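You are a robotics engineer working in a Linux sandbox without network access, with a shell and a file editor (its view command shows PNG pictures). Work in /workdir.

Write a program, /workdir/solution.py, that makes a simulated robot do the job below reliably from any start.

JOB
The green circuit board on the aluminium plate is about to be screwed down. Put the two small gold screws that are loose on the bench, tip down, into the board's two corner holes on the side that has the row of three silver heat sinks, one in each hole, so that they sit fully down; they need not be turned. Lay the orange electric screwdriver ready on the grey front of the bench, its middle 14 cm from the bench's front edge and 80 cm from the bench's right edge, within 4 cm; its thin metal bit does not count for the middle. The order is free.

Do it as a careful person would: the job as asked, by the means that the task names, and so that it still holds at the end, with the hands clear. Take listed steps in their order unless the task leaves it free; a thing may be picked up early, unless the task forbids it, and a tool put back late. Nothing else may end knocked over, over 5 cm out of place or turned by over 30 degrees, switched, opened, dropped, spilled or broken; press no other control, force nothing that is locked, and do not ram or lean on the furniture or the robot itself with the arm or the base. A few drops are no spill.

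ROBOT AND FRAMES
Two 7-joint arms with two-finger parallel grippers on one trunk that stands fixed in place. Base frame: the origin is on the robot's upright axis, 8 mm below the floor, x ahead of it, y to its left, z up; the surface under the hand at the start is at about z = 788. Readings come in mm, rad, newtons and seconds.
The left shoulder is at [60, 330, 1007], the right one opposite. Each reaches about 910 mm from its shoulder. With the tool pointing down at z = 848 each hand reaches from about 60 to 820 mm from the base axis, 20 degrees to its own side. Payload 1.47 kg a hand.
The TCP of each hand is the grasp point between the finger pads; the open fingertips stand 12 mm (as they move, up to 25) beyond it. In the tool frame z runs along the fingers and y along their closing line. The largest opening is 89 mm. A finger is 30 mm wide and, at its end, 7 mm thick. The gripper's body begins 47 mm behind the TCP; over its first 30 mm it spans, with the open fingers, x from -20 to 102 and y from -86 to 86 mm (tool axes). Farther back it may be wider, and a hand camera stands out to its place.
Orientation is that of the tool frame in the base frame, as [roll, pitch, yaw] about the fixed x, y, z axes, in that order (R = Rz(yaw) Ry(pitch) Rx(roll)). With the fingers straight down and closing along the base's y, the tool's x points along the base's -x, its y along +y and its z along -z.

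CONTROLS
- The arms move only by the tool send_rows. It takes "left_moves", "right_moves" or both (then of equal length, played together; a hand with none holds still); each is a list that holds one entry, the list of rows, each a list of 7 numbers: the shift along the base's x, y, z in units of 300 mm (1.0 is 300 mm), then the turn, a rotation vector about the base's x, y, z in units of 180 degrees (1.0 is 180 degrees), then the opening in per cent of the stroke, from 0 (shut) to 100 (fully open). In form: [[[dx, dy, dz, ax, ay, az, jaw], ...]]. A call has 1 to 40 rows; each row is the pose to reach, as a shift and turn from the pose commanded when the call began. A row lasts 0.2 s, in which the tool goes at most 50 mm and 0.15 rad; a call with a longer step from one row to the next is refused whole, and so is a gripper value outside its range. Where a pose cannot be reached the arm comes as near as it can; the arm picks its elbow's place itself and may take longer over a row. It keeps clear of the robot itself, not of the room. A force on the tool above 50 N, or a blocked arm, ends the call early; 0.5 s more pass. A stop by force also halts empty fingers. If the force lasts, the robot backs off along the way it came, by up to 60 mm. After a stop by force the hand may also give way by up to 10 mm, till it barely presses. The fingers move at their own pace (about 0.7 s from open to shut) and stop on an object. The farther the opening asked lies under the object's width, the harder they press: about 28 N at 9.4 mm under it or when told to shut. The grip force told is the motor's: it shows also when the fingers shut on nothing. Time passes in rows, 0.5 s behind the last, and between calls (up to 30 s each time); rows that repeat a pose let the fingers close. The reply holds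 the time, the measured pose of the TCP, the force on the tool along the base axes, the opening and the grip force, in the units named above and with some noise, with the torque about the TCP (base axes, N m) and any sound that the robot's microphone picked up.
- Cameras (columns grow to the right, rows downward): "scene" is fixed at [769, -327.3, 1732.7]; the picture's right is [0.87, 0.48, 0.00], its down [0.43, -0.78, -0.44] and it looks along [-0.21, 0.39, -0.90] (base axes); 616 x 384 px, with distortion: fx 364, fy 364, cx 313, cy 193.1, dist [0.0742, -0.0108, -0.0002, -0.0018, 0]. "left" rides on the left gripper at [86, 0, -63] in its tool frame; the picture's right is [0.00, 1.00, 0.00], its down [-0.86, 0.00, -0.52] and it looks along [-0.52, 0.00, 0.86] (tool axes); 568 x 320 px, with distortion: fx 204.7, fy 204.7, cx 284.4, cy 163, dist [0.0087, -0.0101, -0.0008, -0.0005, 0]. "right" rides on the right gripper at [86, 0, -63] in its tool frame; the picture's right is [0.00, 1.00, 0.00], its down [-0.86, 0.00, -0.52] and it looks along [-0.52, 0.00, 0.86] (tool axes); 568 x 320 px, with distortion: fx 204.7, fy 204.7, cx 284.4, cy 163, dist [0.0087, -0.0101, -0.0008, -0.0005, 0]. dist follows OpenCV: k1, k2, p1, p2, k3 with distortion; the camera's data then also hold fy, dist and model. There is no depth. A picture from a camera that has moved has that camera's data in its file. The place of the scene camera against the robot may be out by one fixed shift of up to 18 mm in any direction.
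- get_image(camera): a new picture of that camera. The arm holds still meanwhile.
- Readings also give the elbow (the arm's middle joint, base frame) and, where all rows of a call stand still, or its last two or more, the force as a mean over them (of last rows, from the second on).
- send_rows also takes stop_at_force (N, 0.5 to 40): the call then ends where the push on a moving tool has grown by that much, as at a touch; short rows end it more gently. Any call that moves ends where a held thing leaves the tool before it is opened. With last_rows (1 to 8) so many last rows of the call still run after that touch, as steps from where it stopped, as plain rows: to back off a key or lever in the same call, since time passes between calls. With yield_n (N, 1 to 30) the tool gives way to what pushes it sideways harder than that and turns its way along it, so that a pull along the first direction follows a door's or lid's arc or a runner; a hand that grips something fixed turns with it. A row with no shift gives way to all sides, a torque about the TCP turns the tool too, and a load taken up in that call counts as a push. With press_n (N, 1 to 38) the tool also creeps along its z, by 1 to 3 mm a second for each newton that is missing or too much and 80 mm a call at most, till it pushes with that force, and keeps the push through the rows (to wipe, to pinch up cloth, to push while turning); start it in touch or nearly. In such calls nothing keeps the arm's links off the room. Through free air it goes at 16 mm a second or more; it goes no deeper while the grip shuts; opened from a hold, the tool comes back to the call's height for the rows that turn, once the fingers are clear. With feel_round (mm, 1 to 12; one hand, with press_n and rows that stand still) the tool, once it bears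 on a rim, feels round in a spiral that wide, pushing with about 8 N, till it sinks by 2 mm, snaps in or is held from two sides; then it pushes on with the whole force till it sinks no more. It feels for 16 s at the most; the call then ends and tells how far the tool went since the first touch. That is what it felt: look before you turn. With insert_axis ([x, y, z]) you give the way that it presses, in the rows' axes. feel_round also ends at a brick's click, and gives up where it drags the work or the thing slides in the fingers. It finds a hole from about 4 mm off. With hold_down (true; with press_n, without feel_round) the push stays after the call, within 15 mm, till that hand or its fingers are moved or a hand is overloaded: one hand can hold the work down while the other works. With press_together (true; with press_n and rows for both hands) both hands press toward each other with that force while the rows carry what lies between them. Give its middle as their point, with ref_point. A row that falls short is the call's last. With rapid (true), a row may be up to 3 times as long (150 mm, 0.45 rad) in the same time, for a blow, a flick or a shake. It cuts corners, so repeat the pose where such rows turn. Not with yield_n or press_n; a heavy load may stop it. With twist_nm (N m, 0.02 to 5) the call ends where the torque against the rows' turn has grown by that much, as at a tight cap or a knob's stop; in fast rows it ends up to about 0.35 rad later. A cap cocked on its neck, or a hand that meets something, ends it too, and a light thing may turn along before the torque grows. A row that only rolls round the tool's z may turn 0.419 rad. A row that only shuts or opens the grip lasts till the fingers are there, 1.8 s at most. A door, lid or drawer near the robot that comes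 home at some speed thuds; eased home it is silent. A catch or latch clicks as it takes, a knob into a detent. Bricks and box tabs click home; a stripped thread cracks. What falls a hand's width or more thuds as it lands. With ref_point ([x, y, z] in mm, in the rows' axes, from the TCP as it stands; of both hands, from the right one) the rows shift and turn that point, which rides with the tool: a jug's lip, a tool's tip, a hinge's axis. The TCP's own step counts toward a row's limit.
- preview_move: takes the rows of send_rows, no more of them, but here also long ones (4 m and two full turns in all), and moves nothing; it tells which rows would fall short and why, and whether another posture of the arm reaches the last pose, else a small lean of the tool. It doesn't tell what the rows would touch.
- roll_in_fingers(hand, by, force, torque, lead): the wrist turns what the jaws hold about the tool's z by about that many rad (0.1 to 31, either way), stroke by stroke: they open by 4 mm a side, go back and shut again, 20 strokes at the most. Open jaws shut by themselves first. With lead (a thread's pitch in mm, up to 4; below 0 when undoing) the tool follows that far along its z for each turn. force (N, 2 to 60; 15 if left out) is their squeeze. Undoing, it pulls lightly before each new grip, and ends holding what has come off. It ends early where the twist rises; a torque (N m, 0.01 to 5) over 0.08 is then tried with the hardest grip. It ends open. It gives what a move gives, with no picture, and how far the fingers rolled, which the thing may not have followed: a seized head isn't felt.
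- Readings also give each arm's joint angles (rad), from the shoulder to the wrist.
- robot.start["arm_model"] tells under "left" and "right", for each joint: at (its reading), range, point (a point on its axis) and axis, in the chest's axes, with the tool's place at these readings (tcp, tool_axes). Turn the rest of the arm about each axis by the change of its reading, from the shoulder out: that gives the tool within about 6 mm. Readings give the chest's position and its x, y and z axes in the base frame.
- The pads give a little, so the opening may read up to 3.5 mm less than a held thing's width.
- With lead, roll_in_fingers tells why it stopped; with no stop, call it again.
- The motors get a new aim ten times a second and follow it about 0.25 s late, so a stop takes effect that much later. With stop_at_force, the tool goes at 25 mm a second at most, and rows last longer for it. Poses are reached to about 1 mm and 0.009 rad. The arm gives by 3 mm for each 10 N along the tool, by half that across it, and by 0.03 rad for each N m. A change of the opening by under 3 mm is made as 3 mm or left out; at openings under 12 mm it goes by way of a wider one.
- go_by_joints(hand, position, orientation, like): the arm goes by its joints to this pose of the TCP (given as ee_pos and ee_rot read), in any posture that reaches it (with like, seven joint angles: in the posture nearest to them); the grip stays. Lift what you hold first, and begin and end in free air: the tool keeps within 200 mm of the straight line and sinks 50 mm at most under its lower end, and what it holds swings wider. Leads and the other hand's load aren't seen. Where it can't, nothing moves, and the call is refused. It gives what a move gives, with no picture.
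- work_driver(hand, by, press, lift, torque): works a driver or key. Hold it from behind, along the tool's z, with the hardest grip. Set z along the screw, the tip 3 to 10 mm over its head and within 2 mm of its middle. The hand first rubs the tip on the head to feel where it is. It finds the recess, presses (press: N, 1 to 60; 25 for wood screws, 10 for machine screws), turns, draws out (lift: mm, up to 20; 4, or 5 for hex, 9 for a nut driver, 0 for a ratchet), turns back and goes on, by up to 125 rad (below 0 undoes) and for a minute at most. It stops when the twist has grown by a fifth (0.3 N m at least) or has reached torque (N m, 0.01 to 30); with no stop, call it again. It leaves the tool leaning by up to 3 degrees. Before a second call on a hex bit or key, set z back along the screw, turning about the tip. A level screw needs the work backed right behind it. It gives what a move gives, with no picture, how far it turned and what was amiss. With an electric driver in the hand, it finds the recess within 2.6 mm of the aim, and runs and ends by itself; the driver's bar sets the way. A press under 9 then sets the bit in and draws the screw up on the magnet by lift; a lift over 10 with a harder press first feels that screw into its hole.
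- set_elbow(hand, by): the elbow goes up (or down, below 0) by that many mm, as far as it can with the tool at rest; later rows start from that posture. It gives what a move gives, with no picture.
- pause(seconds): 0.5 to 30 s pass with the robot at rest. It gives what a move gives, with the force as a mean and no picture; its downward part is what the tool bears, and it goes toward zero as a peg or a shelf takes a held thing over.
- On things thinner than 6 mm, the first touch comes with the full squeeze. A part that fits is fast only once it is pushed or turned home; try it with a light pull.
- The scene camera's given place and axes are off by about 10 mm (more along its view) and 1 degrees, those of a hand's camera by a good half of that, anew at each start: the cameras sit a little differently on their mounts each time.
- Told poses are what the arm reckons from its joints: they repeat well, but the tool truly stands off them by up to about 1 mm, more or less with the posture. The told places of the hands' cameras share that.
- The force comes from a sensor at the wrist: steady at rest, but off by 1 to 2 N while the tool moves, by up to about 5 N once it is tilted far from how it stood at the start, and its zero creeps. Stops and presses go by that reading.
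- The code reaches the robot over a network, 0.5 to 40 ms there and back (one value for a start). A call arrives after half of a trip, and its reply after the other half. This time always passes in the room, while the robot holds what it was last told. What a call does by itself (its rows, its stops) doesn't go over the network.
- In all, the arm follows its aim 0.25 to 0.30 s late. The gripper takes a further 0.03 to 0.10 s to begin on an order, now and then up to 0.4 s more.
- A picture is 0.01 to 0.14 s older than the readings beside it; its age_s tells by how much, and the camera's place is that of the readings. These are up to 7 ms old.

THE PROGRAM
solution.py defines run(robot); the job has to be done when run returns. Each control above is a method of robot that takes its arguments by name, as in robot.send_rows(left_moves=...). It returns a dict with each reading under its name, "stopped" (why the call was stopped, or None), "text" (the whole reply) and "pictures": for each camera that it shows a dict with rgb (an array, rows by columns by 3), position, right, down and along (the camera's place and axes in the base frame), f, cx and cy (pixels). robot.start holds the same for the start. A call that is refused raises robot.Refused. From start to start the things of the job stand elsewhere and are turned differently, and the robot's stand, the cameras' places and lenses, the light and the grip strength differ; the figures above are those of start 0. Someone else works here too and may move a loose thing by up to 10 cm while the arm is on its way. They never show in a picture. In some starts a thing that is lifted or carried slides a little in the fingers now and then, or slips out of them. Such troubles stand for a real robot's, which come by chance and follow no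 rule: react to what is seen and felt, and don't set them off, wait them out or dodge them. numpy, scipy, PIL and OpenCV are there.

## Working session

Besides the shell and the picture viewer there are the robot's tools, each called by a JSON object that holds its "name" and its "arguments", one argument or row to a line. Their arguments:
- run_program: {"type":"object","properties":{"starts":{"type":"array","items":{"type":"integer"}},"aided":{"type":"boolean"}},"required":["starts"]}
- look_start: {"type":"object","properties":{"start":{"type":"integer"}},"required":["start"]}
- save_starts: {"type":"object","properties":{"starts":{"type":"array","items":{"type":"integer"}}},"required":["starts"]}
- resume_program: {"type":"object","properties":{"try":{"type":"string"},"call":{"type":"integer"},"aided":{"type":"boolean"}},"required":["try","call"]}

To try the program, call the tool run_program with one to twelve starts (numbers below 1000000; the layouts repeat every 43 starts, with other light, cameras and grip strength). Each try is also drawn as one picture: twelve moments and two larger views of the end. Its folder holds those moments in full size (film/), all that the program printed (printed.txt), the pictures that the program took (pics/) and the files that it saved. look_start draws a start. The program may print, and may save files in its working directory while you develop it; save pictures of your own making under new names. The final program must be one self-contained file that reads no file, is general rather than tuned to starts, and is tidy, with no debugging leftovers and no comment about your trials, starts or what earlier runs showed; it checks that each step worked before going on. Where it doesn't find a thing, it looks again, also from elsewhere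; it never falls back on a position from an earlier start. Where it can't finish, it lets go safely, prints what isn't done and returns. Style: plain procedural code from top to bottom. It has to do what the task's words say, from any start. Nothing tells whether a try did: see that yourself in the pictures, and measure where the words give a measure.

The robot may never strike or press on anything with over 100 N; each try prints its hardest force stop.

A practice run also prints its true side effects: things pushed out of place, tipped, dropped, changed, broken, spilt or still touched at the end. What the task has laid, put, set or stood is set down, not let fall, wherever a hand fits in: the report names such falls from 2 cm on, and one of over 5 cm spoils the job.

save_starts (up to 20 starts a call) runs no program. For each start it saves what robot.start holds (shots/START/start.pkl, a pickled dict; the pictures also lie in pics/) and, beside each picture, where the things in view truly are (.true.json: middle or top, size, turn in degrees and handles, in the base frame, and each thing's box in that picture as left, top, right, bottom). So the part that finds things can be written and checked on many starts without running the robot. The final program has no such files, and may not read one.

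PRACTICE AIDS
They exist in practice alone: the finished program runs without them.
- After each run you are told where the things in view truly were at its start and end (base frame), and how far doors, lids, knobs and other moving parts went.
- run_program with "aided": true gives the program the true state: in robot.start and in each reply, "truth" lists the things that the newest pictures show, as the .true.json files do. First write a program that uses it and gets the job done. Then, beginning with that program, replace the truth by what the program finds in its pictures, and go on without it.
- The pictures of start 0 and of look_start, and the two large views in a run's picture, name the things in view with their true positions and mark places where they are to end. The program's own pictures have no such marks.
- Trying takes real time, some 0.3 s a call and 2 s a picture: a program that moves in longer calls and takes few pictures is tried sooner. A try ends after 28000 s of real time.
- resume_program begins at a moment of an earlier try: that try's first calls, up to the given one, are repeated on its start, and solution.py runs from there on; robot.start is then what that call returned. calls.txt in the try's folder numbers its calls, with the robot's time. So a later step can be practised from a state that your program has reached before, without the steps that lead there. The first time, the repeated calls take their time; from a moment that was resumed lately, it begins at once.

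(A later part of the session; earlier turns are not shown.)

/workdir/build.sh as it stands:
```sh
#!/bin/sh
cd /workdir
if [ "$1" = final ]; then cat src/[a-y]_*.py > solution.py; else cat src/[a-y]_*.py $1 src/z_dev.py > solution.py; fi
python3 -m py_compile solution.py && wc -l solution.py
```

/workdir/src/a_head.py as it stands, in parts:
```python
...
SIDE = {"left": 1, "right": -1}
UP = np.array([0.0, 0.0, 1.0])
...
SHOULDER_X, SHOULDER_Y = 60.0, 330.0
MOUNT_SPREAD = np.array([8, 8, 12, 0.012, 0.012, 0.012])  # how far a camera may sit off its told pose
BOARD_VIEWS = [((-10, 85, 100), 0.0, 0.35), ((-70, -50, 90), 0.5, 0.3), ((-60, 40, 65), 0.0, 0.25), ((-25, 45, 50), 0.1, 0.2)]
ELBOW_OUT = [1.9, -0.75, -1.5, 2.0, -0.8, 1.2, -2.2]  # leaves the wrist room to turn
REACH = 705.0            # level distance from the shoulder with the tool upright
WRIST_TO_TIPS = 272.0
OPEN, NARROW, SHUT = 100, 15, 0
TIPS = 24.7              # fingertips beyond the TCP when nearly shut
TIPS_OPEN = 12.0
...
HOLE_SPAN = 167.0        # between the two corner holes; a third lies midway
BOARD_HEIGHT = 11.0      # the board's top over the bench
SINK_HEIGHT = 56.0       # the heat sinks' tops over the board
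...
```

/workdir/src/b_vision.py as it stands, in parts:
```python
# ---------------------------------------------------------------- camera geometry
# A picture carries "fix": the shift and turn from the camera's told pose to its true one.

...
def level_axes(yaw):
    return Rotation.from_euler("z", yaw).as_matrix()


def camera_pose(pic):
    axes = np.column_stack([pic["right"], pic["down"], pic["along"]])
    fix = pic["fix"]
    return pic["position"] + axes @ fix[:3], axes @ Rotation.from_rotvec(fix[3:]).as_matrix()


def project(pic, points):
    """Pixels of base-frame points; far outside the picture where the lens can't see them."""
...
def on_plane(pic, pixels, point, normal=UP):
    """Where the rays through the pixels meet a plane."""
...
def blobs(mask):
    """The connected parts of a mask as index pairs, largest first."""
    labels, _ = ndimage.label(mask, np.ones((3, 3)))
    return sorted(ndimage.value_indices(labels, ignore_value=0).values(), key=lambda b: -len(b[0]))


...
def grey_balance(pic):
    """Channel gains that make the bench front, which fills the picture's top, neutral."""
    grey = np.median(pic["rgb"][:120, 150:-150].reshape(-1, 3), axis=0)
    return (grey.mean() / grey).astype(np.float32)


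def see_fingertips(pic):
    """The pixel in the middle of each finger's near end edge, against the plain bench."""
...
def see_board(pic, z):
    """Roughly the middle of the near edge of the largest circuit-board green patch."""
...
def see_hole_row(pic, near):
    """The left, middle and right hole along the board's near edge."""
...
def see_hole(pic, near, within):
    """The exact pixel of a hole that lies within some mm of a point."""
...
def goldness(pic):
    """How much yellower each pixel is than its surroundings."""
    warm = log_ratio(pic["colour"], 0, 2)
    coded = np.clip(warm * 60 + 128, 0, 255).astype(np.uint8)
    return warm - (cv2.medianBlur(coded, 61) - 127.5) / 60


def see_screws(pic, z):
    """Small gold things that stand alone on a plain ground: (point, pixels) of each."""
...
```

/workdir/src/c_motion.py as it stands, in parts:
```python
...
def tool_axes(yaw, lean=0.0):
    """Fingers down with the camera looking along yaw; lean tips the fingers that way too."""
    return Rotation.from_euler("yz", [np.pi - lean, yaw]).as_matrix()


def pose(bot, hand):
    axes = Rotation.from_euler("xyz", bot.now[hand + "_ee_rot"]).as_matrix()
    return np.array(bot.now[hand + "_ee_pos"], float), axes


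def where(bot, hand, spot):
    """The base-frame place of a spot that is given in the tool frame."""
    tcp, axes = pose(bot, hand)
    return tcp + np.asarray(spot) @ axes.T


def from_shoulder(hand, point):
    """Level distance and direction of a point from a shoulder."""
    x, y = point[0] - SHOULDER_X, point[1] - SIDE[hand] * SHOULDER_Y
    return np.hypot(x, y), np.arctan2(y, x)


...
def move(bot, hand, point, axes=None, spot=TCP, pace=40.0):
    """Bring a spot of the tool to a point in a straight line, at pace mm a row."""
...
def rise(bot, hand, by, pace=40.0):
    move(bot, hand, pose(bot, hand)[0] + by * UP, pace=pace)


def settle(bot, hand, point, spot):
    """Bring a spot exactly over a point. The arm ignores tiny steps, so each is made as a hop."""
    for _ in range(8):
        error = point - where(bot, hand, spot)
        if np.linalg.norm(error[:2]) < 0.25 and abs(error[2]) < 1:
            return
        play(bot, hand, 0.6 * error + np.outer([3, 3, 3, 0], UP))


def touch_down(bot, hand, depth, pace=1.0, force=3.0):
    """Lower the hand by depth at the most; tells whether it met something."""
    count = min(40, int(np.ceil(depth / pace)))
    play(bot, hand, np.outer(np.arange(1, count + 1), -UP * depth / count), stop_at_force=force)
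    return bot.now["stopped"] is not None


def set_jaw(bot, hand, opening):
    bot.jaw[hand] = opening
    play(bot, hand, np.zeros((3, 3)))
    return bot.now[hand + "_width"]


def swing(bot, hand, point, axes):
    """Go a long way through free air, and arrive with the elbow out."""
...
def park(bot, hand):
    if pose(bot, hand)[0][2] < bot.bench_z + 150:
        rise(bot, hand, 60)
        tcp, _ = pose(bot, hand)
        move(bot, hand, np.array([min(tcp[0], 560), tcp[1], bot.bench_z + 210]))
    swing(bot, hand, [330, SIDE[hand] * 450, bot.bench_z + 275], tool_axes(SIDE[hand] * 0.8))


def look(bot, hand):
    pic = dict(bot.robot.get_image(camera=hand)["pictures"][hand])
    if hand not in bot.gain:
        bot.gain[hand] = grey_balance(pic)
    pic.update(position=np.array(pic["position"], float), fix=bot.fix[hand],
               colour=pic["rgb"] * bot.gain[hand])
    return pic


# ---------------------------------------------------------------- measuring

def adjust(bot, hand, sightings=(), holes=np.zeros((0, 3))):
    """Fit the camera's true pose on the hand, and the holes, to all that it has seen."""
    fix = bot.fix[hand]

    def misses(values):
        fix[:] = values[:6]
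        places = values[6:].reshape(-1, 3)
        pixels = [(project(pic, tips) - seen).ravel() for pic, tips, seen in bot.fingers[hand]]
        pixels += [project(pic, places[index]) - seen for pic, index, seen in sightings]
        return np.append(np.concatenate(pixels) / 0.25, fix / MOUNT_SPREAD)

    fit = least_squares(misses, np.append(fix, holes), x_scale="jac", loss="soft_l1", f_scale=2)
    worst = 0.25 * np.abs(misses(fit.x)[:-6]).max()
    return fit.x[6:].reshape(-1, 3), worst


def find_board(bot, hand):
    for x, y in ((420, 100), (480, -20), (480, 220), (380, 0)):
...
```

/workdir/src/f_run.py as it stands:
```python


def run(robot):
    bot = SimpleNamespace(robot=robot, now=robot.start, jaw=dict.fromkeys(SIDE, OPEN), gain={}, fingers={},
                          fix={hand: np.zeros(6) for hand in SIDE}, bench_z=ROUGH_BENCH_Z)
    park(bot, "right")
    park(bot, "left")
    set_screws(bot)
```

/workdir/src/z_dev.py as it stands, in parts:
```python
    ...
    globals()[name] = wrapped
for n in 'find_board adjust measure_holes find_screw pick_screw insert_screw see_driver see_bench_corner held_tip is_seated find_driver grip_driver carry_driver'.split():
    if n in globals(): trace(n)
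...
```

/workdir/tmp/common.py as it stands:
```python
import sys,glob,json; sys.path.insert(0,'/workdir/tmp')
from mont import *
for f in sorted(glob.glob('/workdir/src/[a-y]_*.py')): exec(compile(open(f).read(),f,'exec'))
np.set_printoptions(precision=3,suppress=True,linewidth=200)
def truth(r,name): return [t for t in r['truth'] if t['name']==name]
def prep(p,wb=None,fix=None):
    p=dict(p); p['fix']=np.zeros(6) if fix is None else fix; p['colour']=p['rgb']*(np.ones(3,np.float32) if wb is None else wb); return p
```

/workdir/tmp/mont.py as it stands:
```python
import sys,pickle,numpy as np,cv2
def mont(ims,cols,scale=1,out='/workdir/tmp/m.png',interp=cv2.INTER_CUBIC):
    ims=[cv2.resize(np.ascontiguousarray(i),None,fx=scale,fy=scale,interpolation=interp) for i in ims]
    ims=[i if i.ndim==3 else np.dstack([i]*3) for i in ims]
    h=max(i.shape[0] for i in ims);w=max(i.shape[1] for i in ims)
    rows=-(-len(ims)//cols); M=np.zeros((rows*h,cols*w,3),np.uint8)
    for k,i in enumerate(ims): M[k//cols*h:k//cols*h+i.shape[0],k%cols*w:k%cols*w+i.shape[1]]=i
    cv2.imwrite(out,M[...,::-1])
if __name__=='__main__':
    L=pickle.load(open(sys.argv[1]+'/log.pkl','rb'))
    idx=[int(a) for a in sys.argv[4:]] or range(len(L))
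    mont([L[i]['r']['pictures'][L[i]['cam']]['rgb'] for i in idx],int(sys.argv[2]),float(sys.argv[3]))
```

```bash
cd /workdir && cat > tmp/log.py <<'E'
import sys,pickle,numpy as np
from scipy.spatial.transform import Rotation
np.set_printoptions(precision=1,suppress=True,linewidth=220)
L,ST=pickle.load(open('/workdir/runs/'+sys.argv[1]+'/log.pkl','rb'))
a,b=(int(sys.argv[2]),int(sys.argv[3])) if len(sys.argv)>2 else (0,len(L))
for i,l in enumerate(L):
    if not a<=i<b: continue
    kw=l['kw']; h=kw.get('hand') or kw.get('camera') or ('left' if 'left_moves' in kw else 'right'); r=l['last']
    if 'refused' in l: print(i,l['st'],'REFUSED',l['refused']); continue
    P=np.array(r[h+'_ee_pos']); R=Rotation.from_euler('xyz',r[h+'_ee_rot']).as_matrix()
    st='>'.join(l['st'].replace('>play','').split('>')[-2:])
    if l['name']=='get_image':
        t=[t for t in l['r'].get('truth',[]) if t['name']=='board screw' and np.linalg.norm(t['centre']-P)<100]
        print(i,st,[(x['centre'],x['tilt'],((x['centre']-P)@R).round(1).tolist()) for x in t])
    else: print(i,st,h[0],P,'F',np.array(r[h+'_force']),'w',r[h+'_width'],(r['stopped'] or '')[:20], *( [np.round(r[h+'_joint angles'],2).tolist()] if len(sys.argv)>4 else []))
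E
cat > tmp/pics.py <<'E'
import sys; sys.path.insert(0,'/workdir/tmp')
from mont import *
# run cols scale crop idx...
L,ST=pickle.load(open('/workdir/runs/'+sys.argv[1]+'/log.pkl','rb'))
idx=[int(a) for a in sys.argv[5:]] or [i for i,l in enumerate(L) if l['name']=='get_image']
sc=float(sys.argv[3]); ims=[]
for i in idx:
    im=L[i]['r']['pictures'][L[i]['cam']]['rgb']
    if sys.argv[4]=='c': im=im[160:260,235:335]
    im=cv2.resize(im,None,fx=sc,fy=sc,interpolation=cv2.INTER_CUBIC); cv2.putText(im,str(i),(3,14),0,.5,(255,255,0),1); ims.append(im)
mont(ims,int(sys.argv[2]))
E
cat runs/007_start2/notes.txt; python3 tmp/log.py 007_start2 18 60
```

```text
[4] find_board ['left'] -> ([600.5 , -32.08, 796.])
[9] adjust ['left'] -> (([], shape=(0, 3), dtype=float64), np.float64(0.26226081389376077))
[19] adjust ['left'] -> (([[ 596.01, 47.82,794.42], [ 594.71,-36.77,795.], [ 593.46, -120.35,795.55]]), np.float64(0.7697432207838233))
[19] adjust ['left'] -> (([[ 596.04, 47.82,794.38], [ 594.58,-36.78,795.05], [ 593.42, -120.32,795.55]]), np.float64(0.7197540497228943))
[19] measure_holes ['left'] -> ([[ 596.04, 47.82,794.38], [ 594.58,-36.78,795.05], [ 593.42, -120.32,795.55]])
[22] find_screw ['left'] -> ([396.94, -20.24, 787.])
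[53] pick_screw ['left'] -> ([-9.83,0., 32.5 ])
[70] insert_screw ['left'] -> True
[76] find_screw ['left'] -> ([407.71, 148.55, 787.])
[94] pick_screw ['left'] -> ([-10.8, 0. ,32.5])
[105] insert_screw ['left'] -> True
18 measure_holes>look []
19 set_screws>move l [491.2   7.5 945.9] F [-0.5 -0.1  0.3] w 13.7 
20 find_screw>swing l [444.9 -34.6 964.8] F [0.1 0.  0.3] w 13.7 
21 find_screw>look []
22 pick_screw>set_jaw l [444.8 -34.7 964.8] F [-0.1 -0.1  0.1] w 13.7 
23 pick_screw>move l [468.9 -42.5 837.6] F [0.  0.  0.4] w 13.7 
24 pick_screw>look [([397.0, -19.0, 784.0], 0, [75.6, 0.4, 53.6])]
25 pick_screw>move l [387.1 -15.  825.9] F [-0.4  0.1  0.2] w 13.7 
26 pick_screw>look [([397.0, -19.0, 784.0], 0, [-10.7, -0.7, 41.9])]
27 pick_screw>move l [387.9 -17.4 813.1] F [-0.2  0.   0.1] w 13.7 
28 pick_screw>settle l [387.9 -15.9 812.8] F [-0.5  0.   0.1] w 13.7 
29 pick_screw>touch_down l [387.8 -16.2 810.6] F [0.  0.3 0.5] w 13.7 stopped in row 6 (le
30 pick_screw>look [([397.0, -19.0, 784.0], 0, [-9.7, 0.2, 26.6])]
31 pick_screw>move l [386.1 -14.9 814.3] F [ 0.  -0.1  0.2] w 13.7 
32 pick_screw>settle l [384.5 -15.5 815.1] F [-0.2  0.2  0. ] w 13.7 
33 pick_screw>settle l [385.1 -14.4 813.7] F [0.1 0.2 0.5] w 13.7 
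34 pick_screw>settle l [385.4 -16.  814.7] F [-0.1  0.2  0.3] w 13.7 
35 pick_screw>settle l [384.5 -15.1 814.8] F [-0.1 -0.3  0.2] w 13.7 
36 pick_screw>settle l [385.5 -15.6 814.9] F [0.1 0.2 0. ] w 13.7 
37 pick_screw>settle l [385.5 -15.7 814. ] F [-0.1 -0.1  0.3] w 13.7 
38 pick_screw>settle l [385.4 -15.6 814.5] F [-0.2 -0.3  0.2] w 13.7 
39 pick_screw>settle l [384.3 -14.9 814.5] F [-0.1  0.   0.2] w 13.7 
40 pick_screw>touch_down l [384.8 -15.1 810.6] F [-0.2 -0.1  0.6] w 13.7 stopped in row 9 (le
41 pick_screw>look [([397.0, -19.0, 784.0], 0, [-12.7, -0.2, 26.7])]
42 pick_screw>move l [385.4 -15.7 814.4] F [-0.2 -0.1  0.3] w 13.7 
43 pick_screw>settle l [385.  -16.6 814.8] F [-0.1  0.   0.3] w 13.7 
44 pick_screw>settle l [384.6 -15.2 814.4] F [-0.3  0.2  0.1] w 13.7 
45 pick_screw>settle l [385.5 -15.5 814.4] F [-0.3 -0.2 -0.1] w 13.7 
46 pick_screw>settle l [385.2 -15.5 814.9] F [-0.2  0.1  0.4] w 13.7 
47 pick_screw>touch_down l [385.4 -15.1 810.8] F [-0.2  0.1  0.5] w 13.7 stopped in row 9 (le
48 pick_screw>look [([397.0, -19.0, 784.0], 0, [-12.3, -0.4, 26.8])]
49 pick_screw>set_jaw l [385.4 -15.1 810.8] F [-0.3  0.   0.2] w 7.2 
50 rise>move l [384.7 -15.7 822.9] F [-0.1  0.   0. ] w 7.2 
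51 rise>move l [385.  -16.3 837.9] F [ 0.   0.1 -0.2] w 7.2 
52 pick_screw>look [([396.0, -20.0, 811.0], 2, [-11.7, -0.3, 26.9])]
53 insert_screw>move l [546.2  48.6 835.4] F [-0.1 -0.1  0. ] w 7.2 
54 insert_screw>move l [586.1  48.6 831.4] F [-0.3  0.   0.3] w 7.2 
55 insert_screw>move l [586.   48.  830.3] F [-0.4 -0.2  0.1] w 7.2 
56 insert_screw>settle l [586.4  48.3 829.1] F [-0.3  0.1  0.2] w 7.2 
57 insert_screw>settle l [585.9  47.3 830. ] F [-0.1 -0.1  0.2] w 7.2 
58 insert_screw>settle l [586.7  48.1 829.9] F [ 0.  -0.1  0. ] w 7.2 
59 insert_screw>settle l [586.4  47.2 828.6] F [-0.1  0.   0. ] w 7.2 
```

```bash
cd /workdir && python3 tmp/log.py 007_start2 60 111 | grep -v settle; python3 tmp/pics.py 007_start2 4 4 c 26 30 48 52 64 66 69 93
```

```text
64 insert_screw>look [([599.0, 46.0, 803.0], 2, [-12.1, -1.1, 26.8])]
65 insert_screw>touch_down l [586.7  47.7 822.4] F [-0.2  0.3  0.4] w 7.2 stopped in row 17 (l
66 insert_screw>look [([599.0, 47.0, 796.0], 1, [-12.4, -0.8, 26.4])]
67 insert_screw>set_jaw l [586.7  47.7 822.6] F [0.2 0.3 0.4] w 13.1 
68 rise>move l [586.4  47.6 834.1] F [-0.1  0.3  0.1] w 13.1 
69 insert_screw>look [([599.0, 47.0, 796.0], 0, [-12.7, -0.8, 38.1])]
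70 set_screws>move l [561.7  48.6 863.7] F [-0.3  0.7  0. ] w 13.1 
71 set_screws>set_jaw l [562.1  47.8 864.4] F [ 0.1 -0.1 -0.1] w 88.7 
72 set_screws>look [([599.0, 47.0, 796.0], 0, [-37.0, -0.8, 68.4])]
73 set_screws>move l [480.8  48.  964.1] F [-0.2 -0.2  0. ] w 88.7 
74 find_screw>swing l [444.5 -34.7 965.1] F [-0.1  0.   0.1] w 88.7 
75 find_screw>look []
76 pick_screw>set_jaw l [444.7 -34.5 965. ] F [-0.2 -0.1  0.3] w 12.8 
77 pick_screw>move l [482.7 150.  836.7] F [-0.2 -0.1  0.3] w 12.8 
78 pick_screw>look [([407.0, 150.0, 784.0], 0, [76.0, 1.6, 52.2])]
79 pick_screw>move l [397.2 151.  826.7] F [ 0.  -0.1  0.1] w 12.8 
80 pick_screw>look [([407.0, 150.0, 784.0], 0, [-9.7, -1.3, 42.7])]
81 pick_screw>move l [398.3 150.7 813.1] F [-0.2  0.   0.2] w 12.8 
85 pick_screw>touch_down l [397.6 150.7 810.5] F [-0.3  0.   0.3] w 12.8 stopped in row 6 (le
86 pick_screw>look [([407.0, 150.0, 784.0], 0, [-9.4, -0.9, 26.5])]
87 pick_screw>move l [394.8 150.3 814.9] F [0.  0.2 0.1] w 12.8 
88 pick_screw>touch_down l [394.7 150.1 810.4] F [0.  0.1 0.4] w 12.8 stopped in row 8 (le
89 pick_screw>look [([407.0, 150.0, 784.0], 0, [-12.3, -0.4, 26.4])]
90 pick_screw>set_jaw l [394.7 150.1 810.4] F [-0.4 -0.1  0.3] w 7.2 
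91 rise>move l [394.7 150.4 822.2] F [-0.3  0.1  0. ] w 7.2 
92 rise>move l [394.3 150.2 837.9] F [0.2 0.  0.2] w 7.2 
93 pick_screw>look [([407.0, 150.0, 811.0], 0, [-12.7, -0.5, 26.9])]
94 insert_screw>move l [ 542.7 -119.7  836.5] F [-0.3  0.1  0.3] w 7.2 
95 insert_screw>move l [ 583.  -120.1  833.1] F [0.  0.1 0.1] w 7.2 
96 insert_screw>move l [ 582.6 -120.6  830.6] F [ 0.   0.  -0.1] w 7.2 
99 insert_screw>look [([595.0, -121.0, 805.0], 0, [-12.4, -0.6, 25.9])]
100 insert_screw>touch_down l [ 583.1 -119.7  822.3] F [-0.1  0.2  0.8] w 7.2 stopped in row 18 (l
101 insert_screw>look [([595.0, -120.0, 796.0], 0, [-12.0, -0.1, 26.3])]
102 insert_screw>set_jaw l [ 583.1 -119.7  822.4] F [0.  0.1 0.2] w 13.1 
103 rise>move l [ 583.2 -119.3  834.3] F [-0.2  0.   0. ] w 13.1 
104 insert_screw>look [([595.0, -120.0, 796.0], 0, [-11.8, -0.5, 38.3])]
105 set_screws>move l [ 557.7 -119.1  863.2] F [0.  0.  0.2] w 13.1 
106 set_screws>set_jaw l [ 557.5 -119.1  864. ] F [-0.1 -0.1  0. ] w 88.7 
107 set_screws>look [([595.0, -120.0, 796.0], 0, [-37.6, -0.2, 67.9])]
108 rise>move l [ 557.1 -119.   924.5] F [ 0.2 -0.4 -0.1] w 88.7 
109 park>move l [ 557.5 -119.1  993.4] F [-0.3  0.   0. ] w 88.7 
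110 park>swing l [ 329.4  450.8 1058.2] F [0. 0. 0.] w 88.7 
```

View /workdir/tmp/m.png

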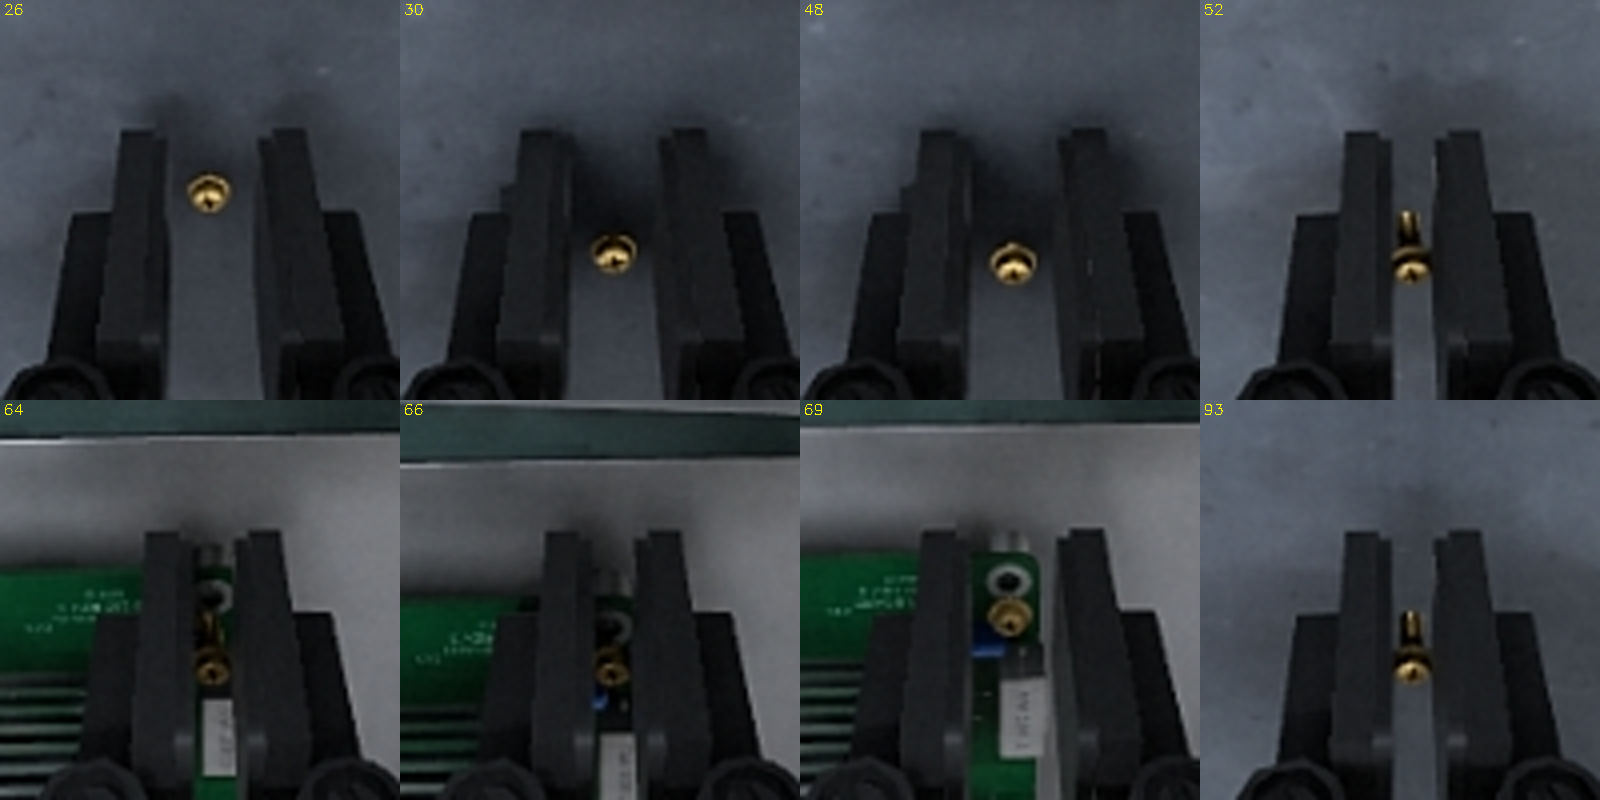

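```bash
cd /workdir && cat > tmp/fit.py <<'E'
exec(open('tmp/common.py').read())
ALL=pickle.load(open('tmp/cal.pkl','rb'))
out=[]
for s,hand,raw,wb,fix,H,SC,F in ALL:
    fix=fix.copy(); pics=[prep(p,wb,fix) for p in raw]
    obs=[(p,k,see_hole(p,H[k],7)) for p in pics[1:5] for k in range(3)]; obs=[o for o in obs if o[2] is not None]
    H=H+[0,0,.7]
    def res(v):
        fix[:]=v[:6]; Q=v[6:].reshape(3,3)
        return np.concatenate([(project(p,Q[k])-uv)/.2 for p,k,uv in obs]+[(Q-H).ravel()/.7])
    q=least_squares(res,np.r_[fix,H.ravel()],x_scale='jac',loss='soft_l1',f_scale=2); r=res(q.x)
    line=[]
    for (P,R,w,t) in F:
        p=pics[5 if w>50 else 6]
        pts=(on_plane(p,t,P+R@[15,0,0],R[:,0])-P)@R
        line+=[pts[:,2].mean(),(pts[1,1]-pts[0,1]-w)/2,pts[:,1].mean()]
    if len(line)==6: out.append(line)
    print(s,hand[0],len(obs),round(np.abs(r[:-9]).max()*.2,2),fix[:3].round(1),fix[3:].round(3),np.round(line,1))
print(np.mean(out,0),np.std(out,0))
E
python3 tmp/fit.py
```

```text
0 l 12 0.28 [-4.1  3.3  2.9] [-0.008  0.012  0.013] [11.5  4.8 -0.9 23.9  4.6 -0.9]
0 r 11 0.5 [-1.6 -1.9 15.8] [-0.007  0.006 -0.003] [12.4  5.  -0.5 25.5  4.7 -0.5]
1 r 12 1.42 [ 7.4 -5.9  5.1] [-0.026 -0.002  0.006] [24.1  4.4  1.2]
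2 l 12 0.48 [ -2.4   0.7 -18.6] [0.009 0.003 0.009] [12.   5.4  0.1 25.1  4.6 -0.1]
2 r 11 0.49 [-5.2  0.4  8.3] [-0.009 -0.008  0.005] [ 8.9  3.2 -0.2 22.1  4.   0.2]
3 l 12 0.54 [-7.6  9.5  8.8] [ 0.007 -0.003 -0.004] [11.9  4.6  0.1 24.9  4.8 -0.2]
3 r 12 0.17 [-3.3  0.3 10.5] [ 0.    -0.006 -0.012] [11.4  3.9 -0.5 24.3  4.4  0. ]
4 l 12 0.25 [  1.9   0.8 -21.4] [ 0.006  0.009 -0.005] [10.4  4.4 -0.1 23.5  4.4 -0.6]
4 r 12 0.42 [ 3.1 -6.5 -8.9] [ 0.001 -0.003  0.002] [24.1  4.6 -0.3]
5 l 12 2.11 [-2.5  5.4 -8.6] [0.014 0.012 0.014] [ 7.1  3.1 -0.1 20.4  4.2 -0.3]
5 r 12 0.41 [ 1.6 -0.7 -2.4] [ 0.006 -0.    -0.012] [21.2  4.3  1. ]
6 l 12 1.14 [-0.7 -2.5  4.5] [-0.013  0.007  0.006] [13.3  5.5 -0.8 27.   4.4 -1. ]
6 r 12 0.83 [  0.2  -3.8 -11.3] [-0.014  0.009 -0.004] [23.7  4.4  0.8]
7 l 12 1.18 [ 3.2  1.5 -5.7] [-0.006 -0.005 -0.004] [10.4  4.7  1.6 23.2  4.4  0.8]
7 r 12 0.64 [-0.4  2.2  5.8] [-0.008  0.004  0.007] [10.4  4.4  1.1 22.9  4.5  1.2]
8 l 12 2.2 [-0.1  8.4  3.2] [0.02  0.023 0.021] [ 2.1  1.8 -1.7 14.7  4.1 -2. ]
8 r 12 1.54 [ 6.5  6.3 -1.8] [ 0.018 -0.006 -0.011] [20.8  4.5  2.4]
9 l 11 0.49 [ 1.6 -0.6 13. ] [0.002 0.004 0.001] [11.7  4.2  0.4 25.1  4.2 -0.4]
9 r 12 0.32 [-3.   6.2 -3.2] [ 0.003  0.008 -0.004] [ 9.8  4.1  0.2 23.1  4.4  0.4]
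10 l 12 3.14 [ 6.5  6.2 -1.5] [-0.008 -0.016  0.021] [12.4  6.1 -1.2 26.   4.2 -1. ]
10 r 12 1.7 [-1.  -2.5 -6.1] [-0.017  0.012 -0.005] [16.4  7.2 -0.2 29.7  4.9 -0. ]
11 l 12 1.4 [ 3.9  1.9 -0.5] [ 0.003 -0.024  0.012] [ 7.5  4.4  0.8 20.5  4.2  1. ]
11 r 11 0.78 [ -0.3   3.4 -15.4] [0.016 0.01  0.007] [ 8.6  3.5 -0.5 21.2  4.2 -0.8]
[10.464  4.471 -0.131 23.491  4.401 -0.227] [2.936 1.16  0.775 3.096 0.225 0.774]
```

```bash
cd /workdir && cat > tmp/fit2.py <<'E'
exec(open('tmp/common.py').read())
ALL=pickle.load(open('tmp/cal.pkl','rb'))
out=[]
for s,hand,raw,wb,fix,H,SC,F in ALL:
    if (s,hand) not in ((8,'left'),(10,'left'),(5,'left')): continue
    fix=fix.copy(); pics=[prep(p,wb,fix) for p in raw]
    print({k:v for k,v in raw[1].items() if k not in('rgb',)}, [p['age_s'] for p in raw])
    obs=[(p,k,see_hole(p,H[k],7)) for p in pics[1:5] for k in range(3)]; obs=[o for o in obs if o[2] is not None]
    H=H+[0,0,.7]
    def res(v):
        fix[:]=v[:6]; Q=v[6:].reshape(3,3)
        return np.concatenate([(project(p,Q[k])-uv)/.2 for p,k,uv in obs]+[(Q-H).ravel()/.7])
    q=least_squares(res,np.r_[fix,H.ravel()],x_scale='jac'); r=res(q.x)
    print(q.status,q.nfev,(r[:-9]*.2).reshape(4,6).round(1),r[-9:]*.7,fix)
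E
python3 tmp/fit2.py
```

```text
{'position': array([514.7,  79.8, 929.2]), 'right': array([ 0.069,  0.998, -0.   ]), 'down': array([ 0.631, -0.044,  0.775]), 'along': array([ 0.773, -0.053, -0.632]), 'f': 204.7, 'cx': 284.4, 'cy': 163.0, 'fy': 204.7, 'dist': array([ 0.009, -0.01 , -0.001, -0.001,  0.   ]), 'model': 'radial', 'age_s': 0.072} [0.102, 0.072, 0.099, 0.087, 0.07, 0.078, 0.072]
2 6 [[ 0.2  0.9  0.8  0.8  1.4  0.9]
 [-1.1 -0.4 -1.  -0.2 -1.2 -0. ]
 [ 0.2  0.   0.  -0.2 -0.1 -0.5]
 [ 0.8 -0.4  0.4 -0.3  0.2 -0.2]] [-0.011  0.707  1.89   1.545  0.073 -0.329  2.921 -0.765 -2.412] [-3.794  6.554 -9.079  0.017  0.02   0.012]
{'position': array([503.5,  45.6, 943.7]), 'right': array([-0.023,  1.   , -0.005]), 'down': array([0.628, 0.018, 0.778]), 'along': array([ 0.778,  0.015, -0.628]), 'f': 204.7, 'cx': 284.4, 'cy': 163.0, 'fy': 204.7, 'dist': array([ 0.009, -0.01 , -0.001, -0.001,  0.   ]), 'model': 'radial', 'age_s': 0.095} [0.096, 0.095, 0.104, 0.105, 0.097, 0.117, 0.117]
2 5 [[-0.1  0.1  0.9  0.3  1.8  0.3]
 [-1.1 -0.4 -1.  -0.4 -1.  -0.6]
 [-0.2  0.8 -0.8  0.4 -1.4  0.2]
 [ 1.3 -0.5  0.9 -0.1  0.8  0.3]] [-0.02   0.185  4.876  1.224  0.246  1.587  2.219 -0.148 -1.303] [0.536 7.865 3.978 0.02  0.021 0.018]
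{'position': array([581.4, 112.6, 931.3]), 'right': array([-0.04 ,  0.999, -0.005]), 'down': array([0.63 , 0.029, 0.776]), 'along': array([ 0.776,  0.028, -0.63 ]), 'f': 204.7, 'cx': 284.4, 'cy': 163.0, 'fy': 204.7, 'dist': array([ 0.009, -0.01 , -0.001, -0.001,  0.   ]), 'model': 'radial', 'age_s': 0.121} [0.125, 0.121, 0.116, 0.112, 0.134, 0.131, 0.127]
2 6 [[-0.1 -2.3 -0.4 -2.3 -0.6 -2.4]
 [ 1.7  1.4  1.9  1.3  1.9  1.4]
 [-0.9  0.1 -0.8  0.3 -0.7  0.3]
 [-0.9  0.5 -0.8  0.3 -0.8  0.3]] [-0.711  0.743 -2.253 -3.308 -0.578 -1.049 -5.727 -0.15  -0.071] [ 7.003  1.935 -2.18  -0.02  -0.016  0.014]
```

```bash
cd /workdir && python3 - <<'E'
s=open('src/c_motion.py').read()
a=s.index('def look(bot')
s=s[:a]+'''def look(bot, hand):
    """A picture from a hand's camera, once the arm has come to rest."""
    bot.now = bot.robot.pause(seconds=0.6)
    pic = dict(bot.robot.get_image(camera=hand)["pictures"][hand])
    if hand not in bot.gain:
        bot.gain[hand] = grey_balance(pic)
    pic.update(fix=bot.fix.get(hand, np.zeros(3)), colour=pic["rgb"] * bot.gain[hand])
    return pic


def locate_camera(bot, hand, over):
    """Find how far a camera sits off its told place, from the fingertips seen against bare bench."""
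    for back, aside in ((0, 0), (30, 40), (60, -40), (20, 80)):
        swing(bot, hand, over + [-back, aside, 100], tool_axes(SIDE[hand] * 0.3))
        sightings = []
        for opening, tips in ((OPEN, TIPS_OPEN), (NARROW, TIPS)):
            half = set_jaw(bot, hand, opening) / 2 + 4.5
            pic = look(bot, hand)
            corners = where(bot, hand, [[15, -half, tips], [15, half, tips]])
            sightings.append((pic, corners, see_fingertips(pic)))
        if all(seen is not None for _, _, seen in sightings):
            fit = least_squares(lambda fix: np.ravel(
                [project({**pic, "fix": fix}, corners) - seen for pic, corners, seen in sightings]), np.zeros(3))
            if np.abs(fit.fun).max() < 2.5:
                bot.fix[hand] = fit.x
                return
    raise RuntimeError(f"the {hand} camera doesn't show the fingertips clearly")
'''
s=s.replace("np.outer([3, 3, 3, 0], UP)","np.outer([3, 3, 3, 0, 0, 0], UP)")
open('src/c_motion.py','w').write(s)
s=open('src/b_vision.py').read()
s=s.replace('''    fix = pic["fix"]
    return pic["position"] + axes @ fix[:3], axes @ Rotation.from_rotvec(fix[3:]).as_matrix()''','''    return pic["position"] + axes @ pic["fix"], axes''').replace('the shift and turn from the camera\'s told pose','the shift from the camera\'s told place')
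open('src/b_vision.py','w').write(s)
s=open('src/a_head.py').read()
s='\n'.join(l for l in s.split('\n') if not l.startswith(('MOUNT_SPREAD','BOARD_VIEWS'))).replace('BOARD_HEIGHT = 11.0','BOARD_HEIGHT = 11.5')
open('src/a_head.py','w').write(s)
E
sed -i 's/np.zeros(6) if fix/np.zeros(3) if fix/' tmp/common.py
cat > src/d_screws.py <<'E'


# ---------------------------------------------------------------- the screws

PINCH = np.array([-10.0, 0.0, TIPS])
HEAD_HEIGHT = 1.5
SHANK = 8.0


def board_yaw(holes):
    across = holes[0] - holes[2]
    return np.arctan2(-across[0], across[1])


def find_board(bot, hand):
    for x, y in ((420, 100), (480, -20), (480, 220), (380, 0)):
        swing(bot, hand, [x, y, bot.bench_z + 215], tool_axes(SIDE[hand] * 0.1, 0.2))
        board = see_board(look(bot, hand), bot.bench_z + BOARD_HEIGHT)
        if board is not None:
            return board
    raise RuntimeError("the circuit board is nowhere to be seen")


def find_holes(bot, hand):
    """The row of holes along the board's near edge; its known length tells how far away it is."""
    middle = find_board(bot, hand)
    if hand not in bot.fix:
        locate_camera(bot, hand, middle - [170, 0, BOARD_HEIGHT])
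    for height in (120, 60):
        for back, aside in ((30, 0), (60, 30), (45, -30)):
            move(bot, hand, middle + [-back, aside, height], tool_axes(0, 0.35))
            pic = look(bot, hand)
            holes = see_hole_row(pic, middle)
            if holes is not None:
                break
        else:
            raise RuntimeError("the board's holes are nowhere to be seen")
        centre, _ = camera_pose(pic)
        holes = centre + (holes - centre) * HOLE_SPAN / np.linalg.norm(holes[0] - holes[2])
        middle = holes[1]
    bot.bench_z = middle[2] - BOARD_HEIGHT
    return holes


def hole_axes(hand, holes, hole):
    """The fingers face the heat sinks edge on, and lean only as far as the reach demands."""
    distance, direction = from_shoulder(hand, hole)
    yaw = board_yaw(holes)
    return tool_axes(yaw, max(0.0, distance - REACH) / (WRIST_TO_TIPS * np.cos(direction - yaw)))


def feel_hole(bot, hand, hole, axes):
    """The exact place of a hole, seen between the fingertips while they rest on the board."""
    set_jaw(bot, hand, NARROW)
    move(bot, hand, hole, axes, PINCH + [-25, 0, 20])
    move(bot, hand, hole, axes, PINCH + [-1, 0, 6], pace=10)
    if touch_down(bot, hand, 12):
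        top = where(bot, hand, PINCH + [5, 0, 0])[2] * UP
        pic = look(bot, hand)
        pixel = see_hole(pic, hole * [1, 1, 0] + top, 4)
        if pixel is not None:
            hole = on_plane(pic, pixel, top)
            rise(bot, hand, 10)
            move(bot, hand, hole, axes, PINCH + [-60, 0, 60])
            return hole
    raise RuntimeError("feel")


def find_screw(bot, hand, holes, index):
    """Of the loose screws before the board, the one on a hole's side."""
    frame = level_axes(board_yaw(holes))
    for back, aside, height in ((150, 50, 170), (110, 140, 150), (110, -90, 150), (230, 0, 170)):
        swing(bot, hand, holes[1] + frame @ [-back, aside, height], tool_axes(SIDE[hand] * 0.3))
        found = [point for point, _ in see_screws(look(bot, hand), bot.bench_z + HEAD_HEIGHT)]
        found = [point for point in found if np.all(np.abs((point - holes[1]) @ frame - [-190, 50, 0]) < [180, 280, 50])]
        if found:
            return max(found, key=lambda point: point @ (holes[index] - holes[1]))
    raise RuntimeError("no loose screw is to be seen")


def see_gold(pic, near, within):
    """The gold patch near a point, at that point's height."""
    gold = goldness(pic)
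    for rows, cols in blobs(gold > 0.2):
        peak = np.percentile(gold[rows, cols], 90)
        core = gold[rows, cols] > 0.45 * peak
        point = on_plane(pic, [cols[core].mean(), rows[core].mean()], near)
        if 20 < core.sum() < 800 and np.linalg.norm(point - near) < within:
            return point
    return None


def pick_screw(bot, hand, screw):
    """Pinch a standing screw by its washer and lift it. Gives its place in the tool frame."""
    axes = tool_axes(from_shoulder(hand, screw)[1] + SIDE[hand] * 0.5)
    set_jaw(bot, hand, NARROW)
    move(bot, hand, screw, axes, spot=[75, 0, 50])
    screw = see_gold(look(bot, hand), screw, 15)
    if screw is None:
        return None
    move(bot, hand, screw + 15 * UP, axes, PINCH)
    screw = see_gold(look(bot, hand), screw, 6)
    if screw is None:
        return None
    for _ in range(6):
        move(bot, hand, screw + 2.5 * UP, axes, PINCH, pace=5)
        settle(bot, hand, screw + 2.5 * UP, PINCH)
        if not touch_down(bot, hand, 9, 0.7):
            return None
        pic = look(bot, hand)
        screw[2] = where(bot, hand, PINCH)[2] + HEAD_HEIGHT
        screw = see_gold(pic, screw, 5)
        if screw is None:
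            return None
        tcp, now = pose(bot, hand)
        x, y, _ = (screw - tcp) @ now
        if abs(x - PINCH[0]) < 1.2 and abs(y) < 0.35:
            break
    width = set_jaw(bot, hand, SHUT)
    if not 6 < width < 8:
        set_jaw(bot, hand, NARROW)
        return None
    rise(bot, hand, 12, pace=3)
    rise(bot, hand, 15)
    look(bot, hand)
    return np.array([x, 0, TIPS])


def insert_screw(bot, hand, hole, axes, held):
    move(bot, hand, hole, axes, held + [-25, 25, SHANK + 9], pace=20)
    look(bot, hand)
    move(bot, hand, hole, axes, held + [-15, 0, SHANK + 9], pace=20)
    move(bot, hand, hole, axes, held + [0, 0, SHANK + 3], pace=5)
    settle(bot, hand, hole, held + [0, 0, SHANK + 2])
    look(bot, hand)
    touch_down(bot, hand, 13, 0.7)
    look(bot, hand)
    if where(bot, hand, held)[2] - hole[2] < 2:
        set_jaw(bot, hand, NARROW)
        seen = see_gold(look(bot, hand), hole + HEAD_HEIGHT * UP, 8)
        rise(bot, hand, 12, pace=3)
        look(bot, hand)
        return seen - hole
    raise RuntimeError("insert")


def set_screws(bot):
    hand = "left"
    holes = find_holes(bot, hand)
    for index in (0, 2):
        if from_shoulder(hand, holes[index])[0] > max(REACH, from_shoulder("right", holes[index])[0]):
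            park(bot, hand)
            hand = "right"
            holes = find_holes(bot, hand)
        axes = hole_axes(hand, holes, holes[index])
        hole = feel_hole(bot, hand, holes[index], axes)
        held = pick_screw(bot, hand, find_screw(bot, hand, holes, index))
        if held is None:
            raise RuntimeError("pick")
        insert_screw(bot, hand, hole, axes, held)
        move(bot, hand, hole, axes, PINCH + [-25, 0, 30])
    park(bot, hand)
E
python3 - <<'E'
s=open('/workdir/src/c_motion.py').read()
s=s.replace('''    """Lower the hand by depth at the most; tells whether it met something."""''','''    """Go on along the fingers by depth at the most; tells whether they met something."""''').replace("-UP * depth / count)","pose(bot, hand)[1][:, 2] * depth / count)")
open('/workdir/src/c_motion.py','w').write(s)
s=open('/workdir/src/f_run.py').read()
s=s.replace('''gain={}, fingers={},
                          fix={hand: np.zeros(6) for hand in SIDE}, ''','''gain={}, fix={},
                          ''')
open('/workdir/src/f_run.py','w').write(s)
s=open('/workdir/src/z_dev.py').read()
s=s.replace("adjust measure_holes","find_holes feel_hole")
open('/workdir/src/z_dev.py','w').write(s)
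E
./build.sh; python3 tmp/log.py 007_start0 82 90 j; cat runs/007_start0/notes.txt | grep measure
```

```text
605 solution.py
82 rise>move l [511.  296.6 825.4] F [ 0.  -0.1 -0.1] w 7.0  [1.91, -0.74, -1.74, 2.23, -0.92, 1.0, -1.99]
83 rise>move l [510.8 296.6 839.8] F [ 0.   0.  -0.1] w 7.0  [1.88, -0.73, -1.69, 2.22, -0.89, 1.03, -2.01]
84 pick_screw>look [([522.0, 301.0, 813.0], 3, [-11.8, -0.7, 26.9])]
85 insert_screw>move l [654.9  30.8 840.3] F [ 0.3  0.2 -0.2] w 7.0  [3.0, -1.13, -2.01, 1.2, -1.0, 1.36, -2.26]
86 insert_screw>move l [686.2  28.7 836.6] F [0.2 0.  0.2] w 7.0  [3.06, -1.44, -1.57, 0.96, -1.48, 1.63, -2.29]
87 insert_screw>move l [687.   29.4 836. ] F [-0.1  0.  -0.2] w 7.0  [3.06, -1.44, -1.58, 0.95, -1.48, 1.63, -2.3]
88 insert_screw>move l [686.8  29.  836. ] F [ 0.1 -0.1  0. ] w 7.0  [3.06, -1.44, -1.58, 0.95, -1.48, 1.63, -2.3]
[19] measure_holes ['left'] -> ([[708.87, 196.33, 797.19], [706.73, 111.99, 797.74], [704.49,28.7 , 798.46]])
```

```bash
cd /workdir && ls shots | head -30 | tr '\n' ' '; cat > tmp/kin.py <<'E'
import pickle,numpy as np
from scipy.spatial.transform import Rotation
from scipy.optimize import least_squares
np.set_printoptions(precision=2,suppress=True,linewidth=200)
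S=pickle.load(open('/workdir/shots/0/start.pkl','rb')); AM=S['arm_model']; C=np.array(S['chest position'])
def fk(hand,q):
    m=AM[hand]; J=m['joints']; p=np.array(m['tcp'],float); R=np.array(m['tool_axes'],float).T
    for j,a in list(zip(J,q))[::-1]:
        T=Rotation.from_rotvec(np.array(j['axis'])*(a-j['at'])).as_matrix(); p=j['point']+T@(p-j['point']); R=T@R
    return p+C,R
def lim(hand): return np.array([j['range'] for j in AM[hand]['joints']]).T
def ta(yaw,lean=0): return Rotation.from_euler('yz',[np.pi-lean,yaw]).as_matrix()
if __name__=='__main__':
    for j in AM['left']['joints']: print(j)
    print(lim('right'))
    print(fk('left',[3.06, -1.44, -1.58, 0.95, -1.48, 1.63, -2.3]))
E
python3 tmp/kin.py; python3 - <<'E'
import pickle
L,ST=pickle.load(open('/workdir/runs/007_start0/log.pkl','rb'))
print(L[87]['r']['text'][:900])
E
```

```text
0 1 10 11 12 13 14 15 16 17 18 19 2 3 4 5 6 7 8 9 time: 95.9
left_ee_pos: [687.0, 29.4, 836.0]
left_ee_rot: [-3.14, 0.027, 3.113]
left_force: [-0.1, 0.0, -0.2]
left_torque: [0.0, -0.01, -0.01]
left_width: 7.0
left_grasp_force: 28.5
left_joint angles: [3.063, -1.435, -1.576, 0.948, -1.477, 1.627, -2.297]
left_elbow: [354.1, 300.0, 1046.9]
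left hand out of reach, approached as far as the arm can: row 1 (row 1: joint 1 at its end (1 is at the shoulder); short by 7.0 mm and 0.0 rad)
right_ee_pos: [330.0, -450.1, 1060.3]
right_ee_rot: [3.14, 0.0, 2.339]
right_force: [0.1, -0.3, 0.1]
right_torque: [0.04, 0.01, 0.01]
right_width: 88.9
right_grasp_force: 0.1
right_joint angles: [0.848, -1.047, -0.73, 2.276, -0.625, 1.737, -2.033]
right_elbow: [-69.0, -528.8, 1188.0]
left joints allow a turn about the tool's z of: [0.698, -5.236]
chest position: [0.1, 0.1, 1007.1]
chest axes: [[1.0, 0.0, 0.0], [0.0, 1.0, 0.0], [0.0, 0.0, 1.0]]Traceback (most recent call last):
  File "/workdir/tmp/kin.py", line 14, in <module>
    for j in AM['left']['joints']: print(j)
             ~~~~~~~~~~^^^^^^^^^^
KeyError: 'joints'
```

```bash
cd /workdir && python3 - <<'E'
import pickle
S=pickle.load(open('/workdir/shots/0/start.pkl','rb')); print(S['arm_model']['left']); print(S['arm_model']['right'].get('range'))
E
```

```text
{'at': [1.58127, -0.74264, -0.86691, 2.06106, -0.54123, 1.60954, -2.29493], 'range': [[-3.05433, 3.05433], [-2.02458, 2.05949], [-3.05433, 3.05433], [-0.05236, 3.15905], [-3.05433, 3.05433], [-1.65806, 3.10669], [-3.05433, 3.05433]], 'point': [[60.0, 330.0, 0.0], [60.0, 330.0, 0.0], [62.1, 528.1, 215.8], [101.8, 502.7, 238.8], [357.6, 275.7, 318.6], [357.6, 275.7, 318.6], [408.2, 218.9, 221.6]], 'axis': [[0.0, 0.0, -1.0], [0.9999, -0.0104, 0.0], [-0.007, -0.6762, -0.7367], [0.653, 0.5548, -0.5155], [-0.6648, 0.746, -0.0392], [0.7466, 0.6653, -0.0009], [0.0004, 0.001, 1.0]], 'slides': [False, False, False, False, False, False, False], 'tcp': [408.1, 218.7, 71.8], 'tool_axes': [[-1.0, -0.0037, 0.0004], [-0.0037, 1.0, -0.001], [-0.0004, -0.001, -1.0]]}
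[[-3.05433, 3.05433], [-2.02458, 2.05949], [-3.05433, 3.05433], [-0.05236, 3.15905], [-3.05433, 3.05433], [-1.65806, 3.10669], [-3.05433, 3.05433]]
```

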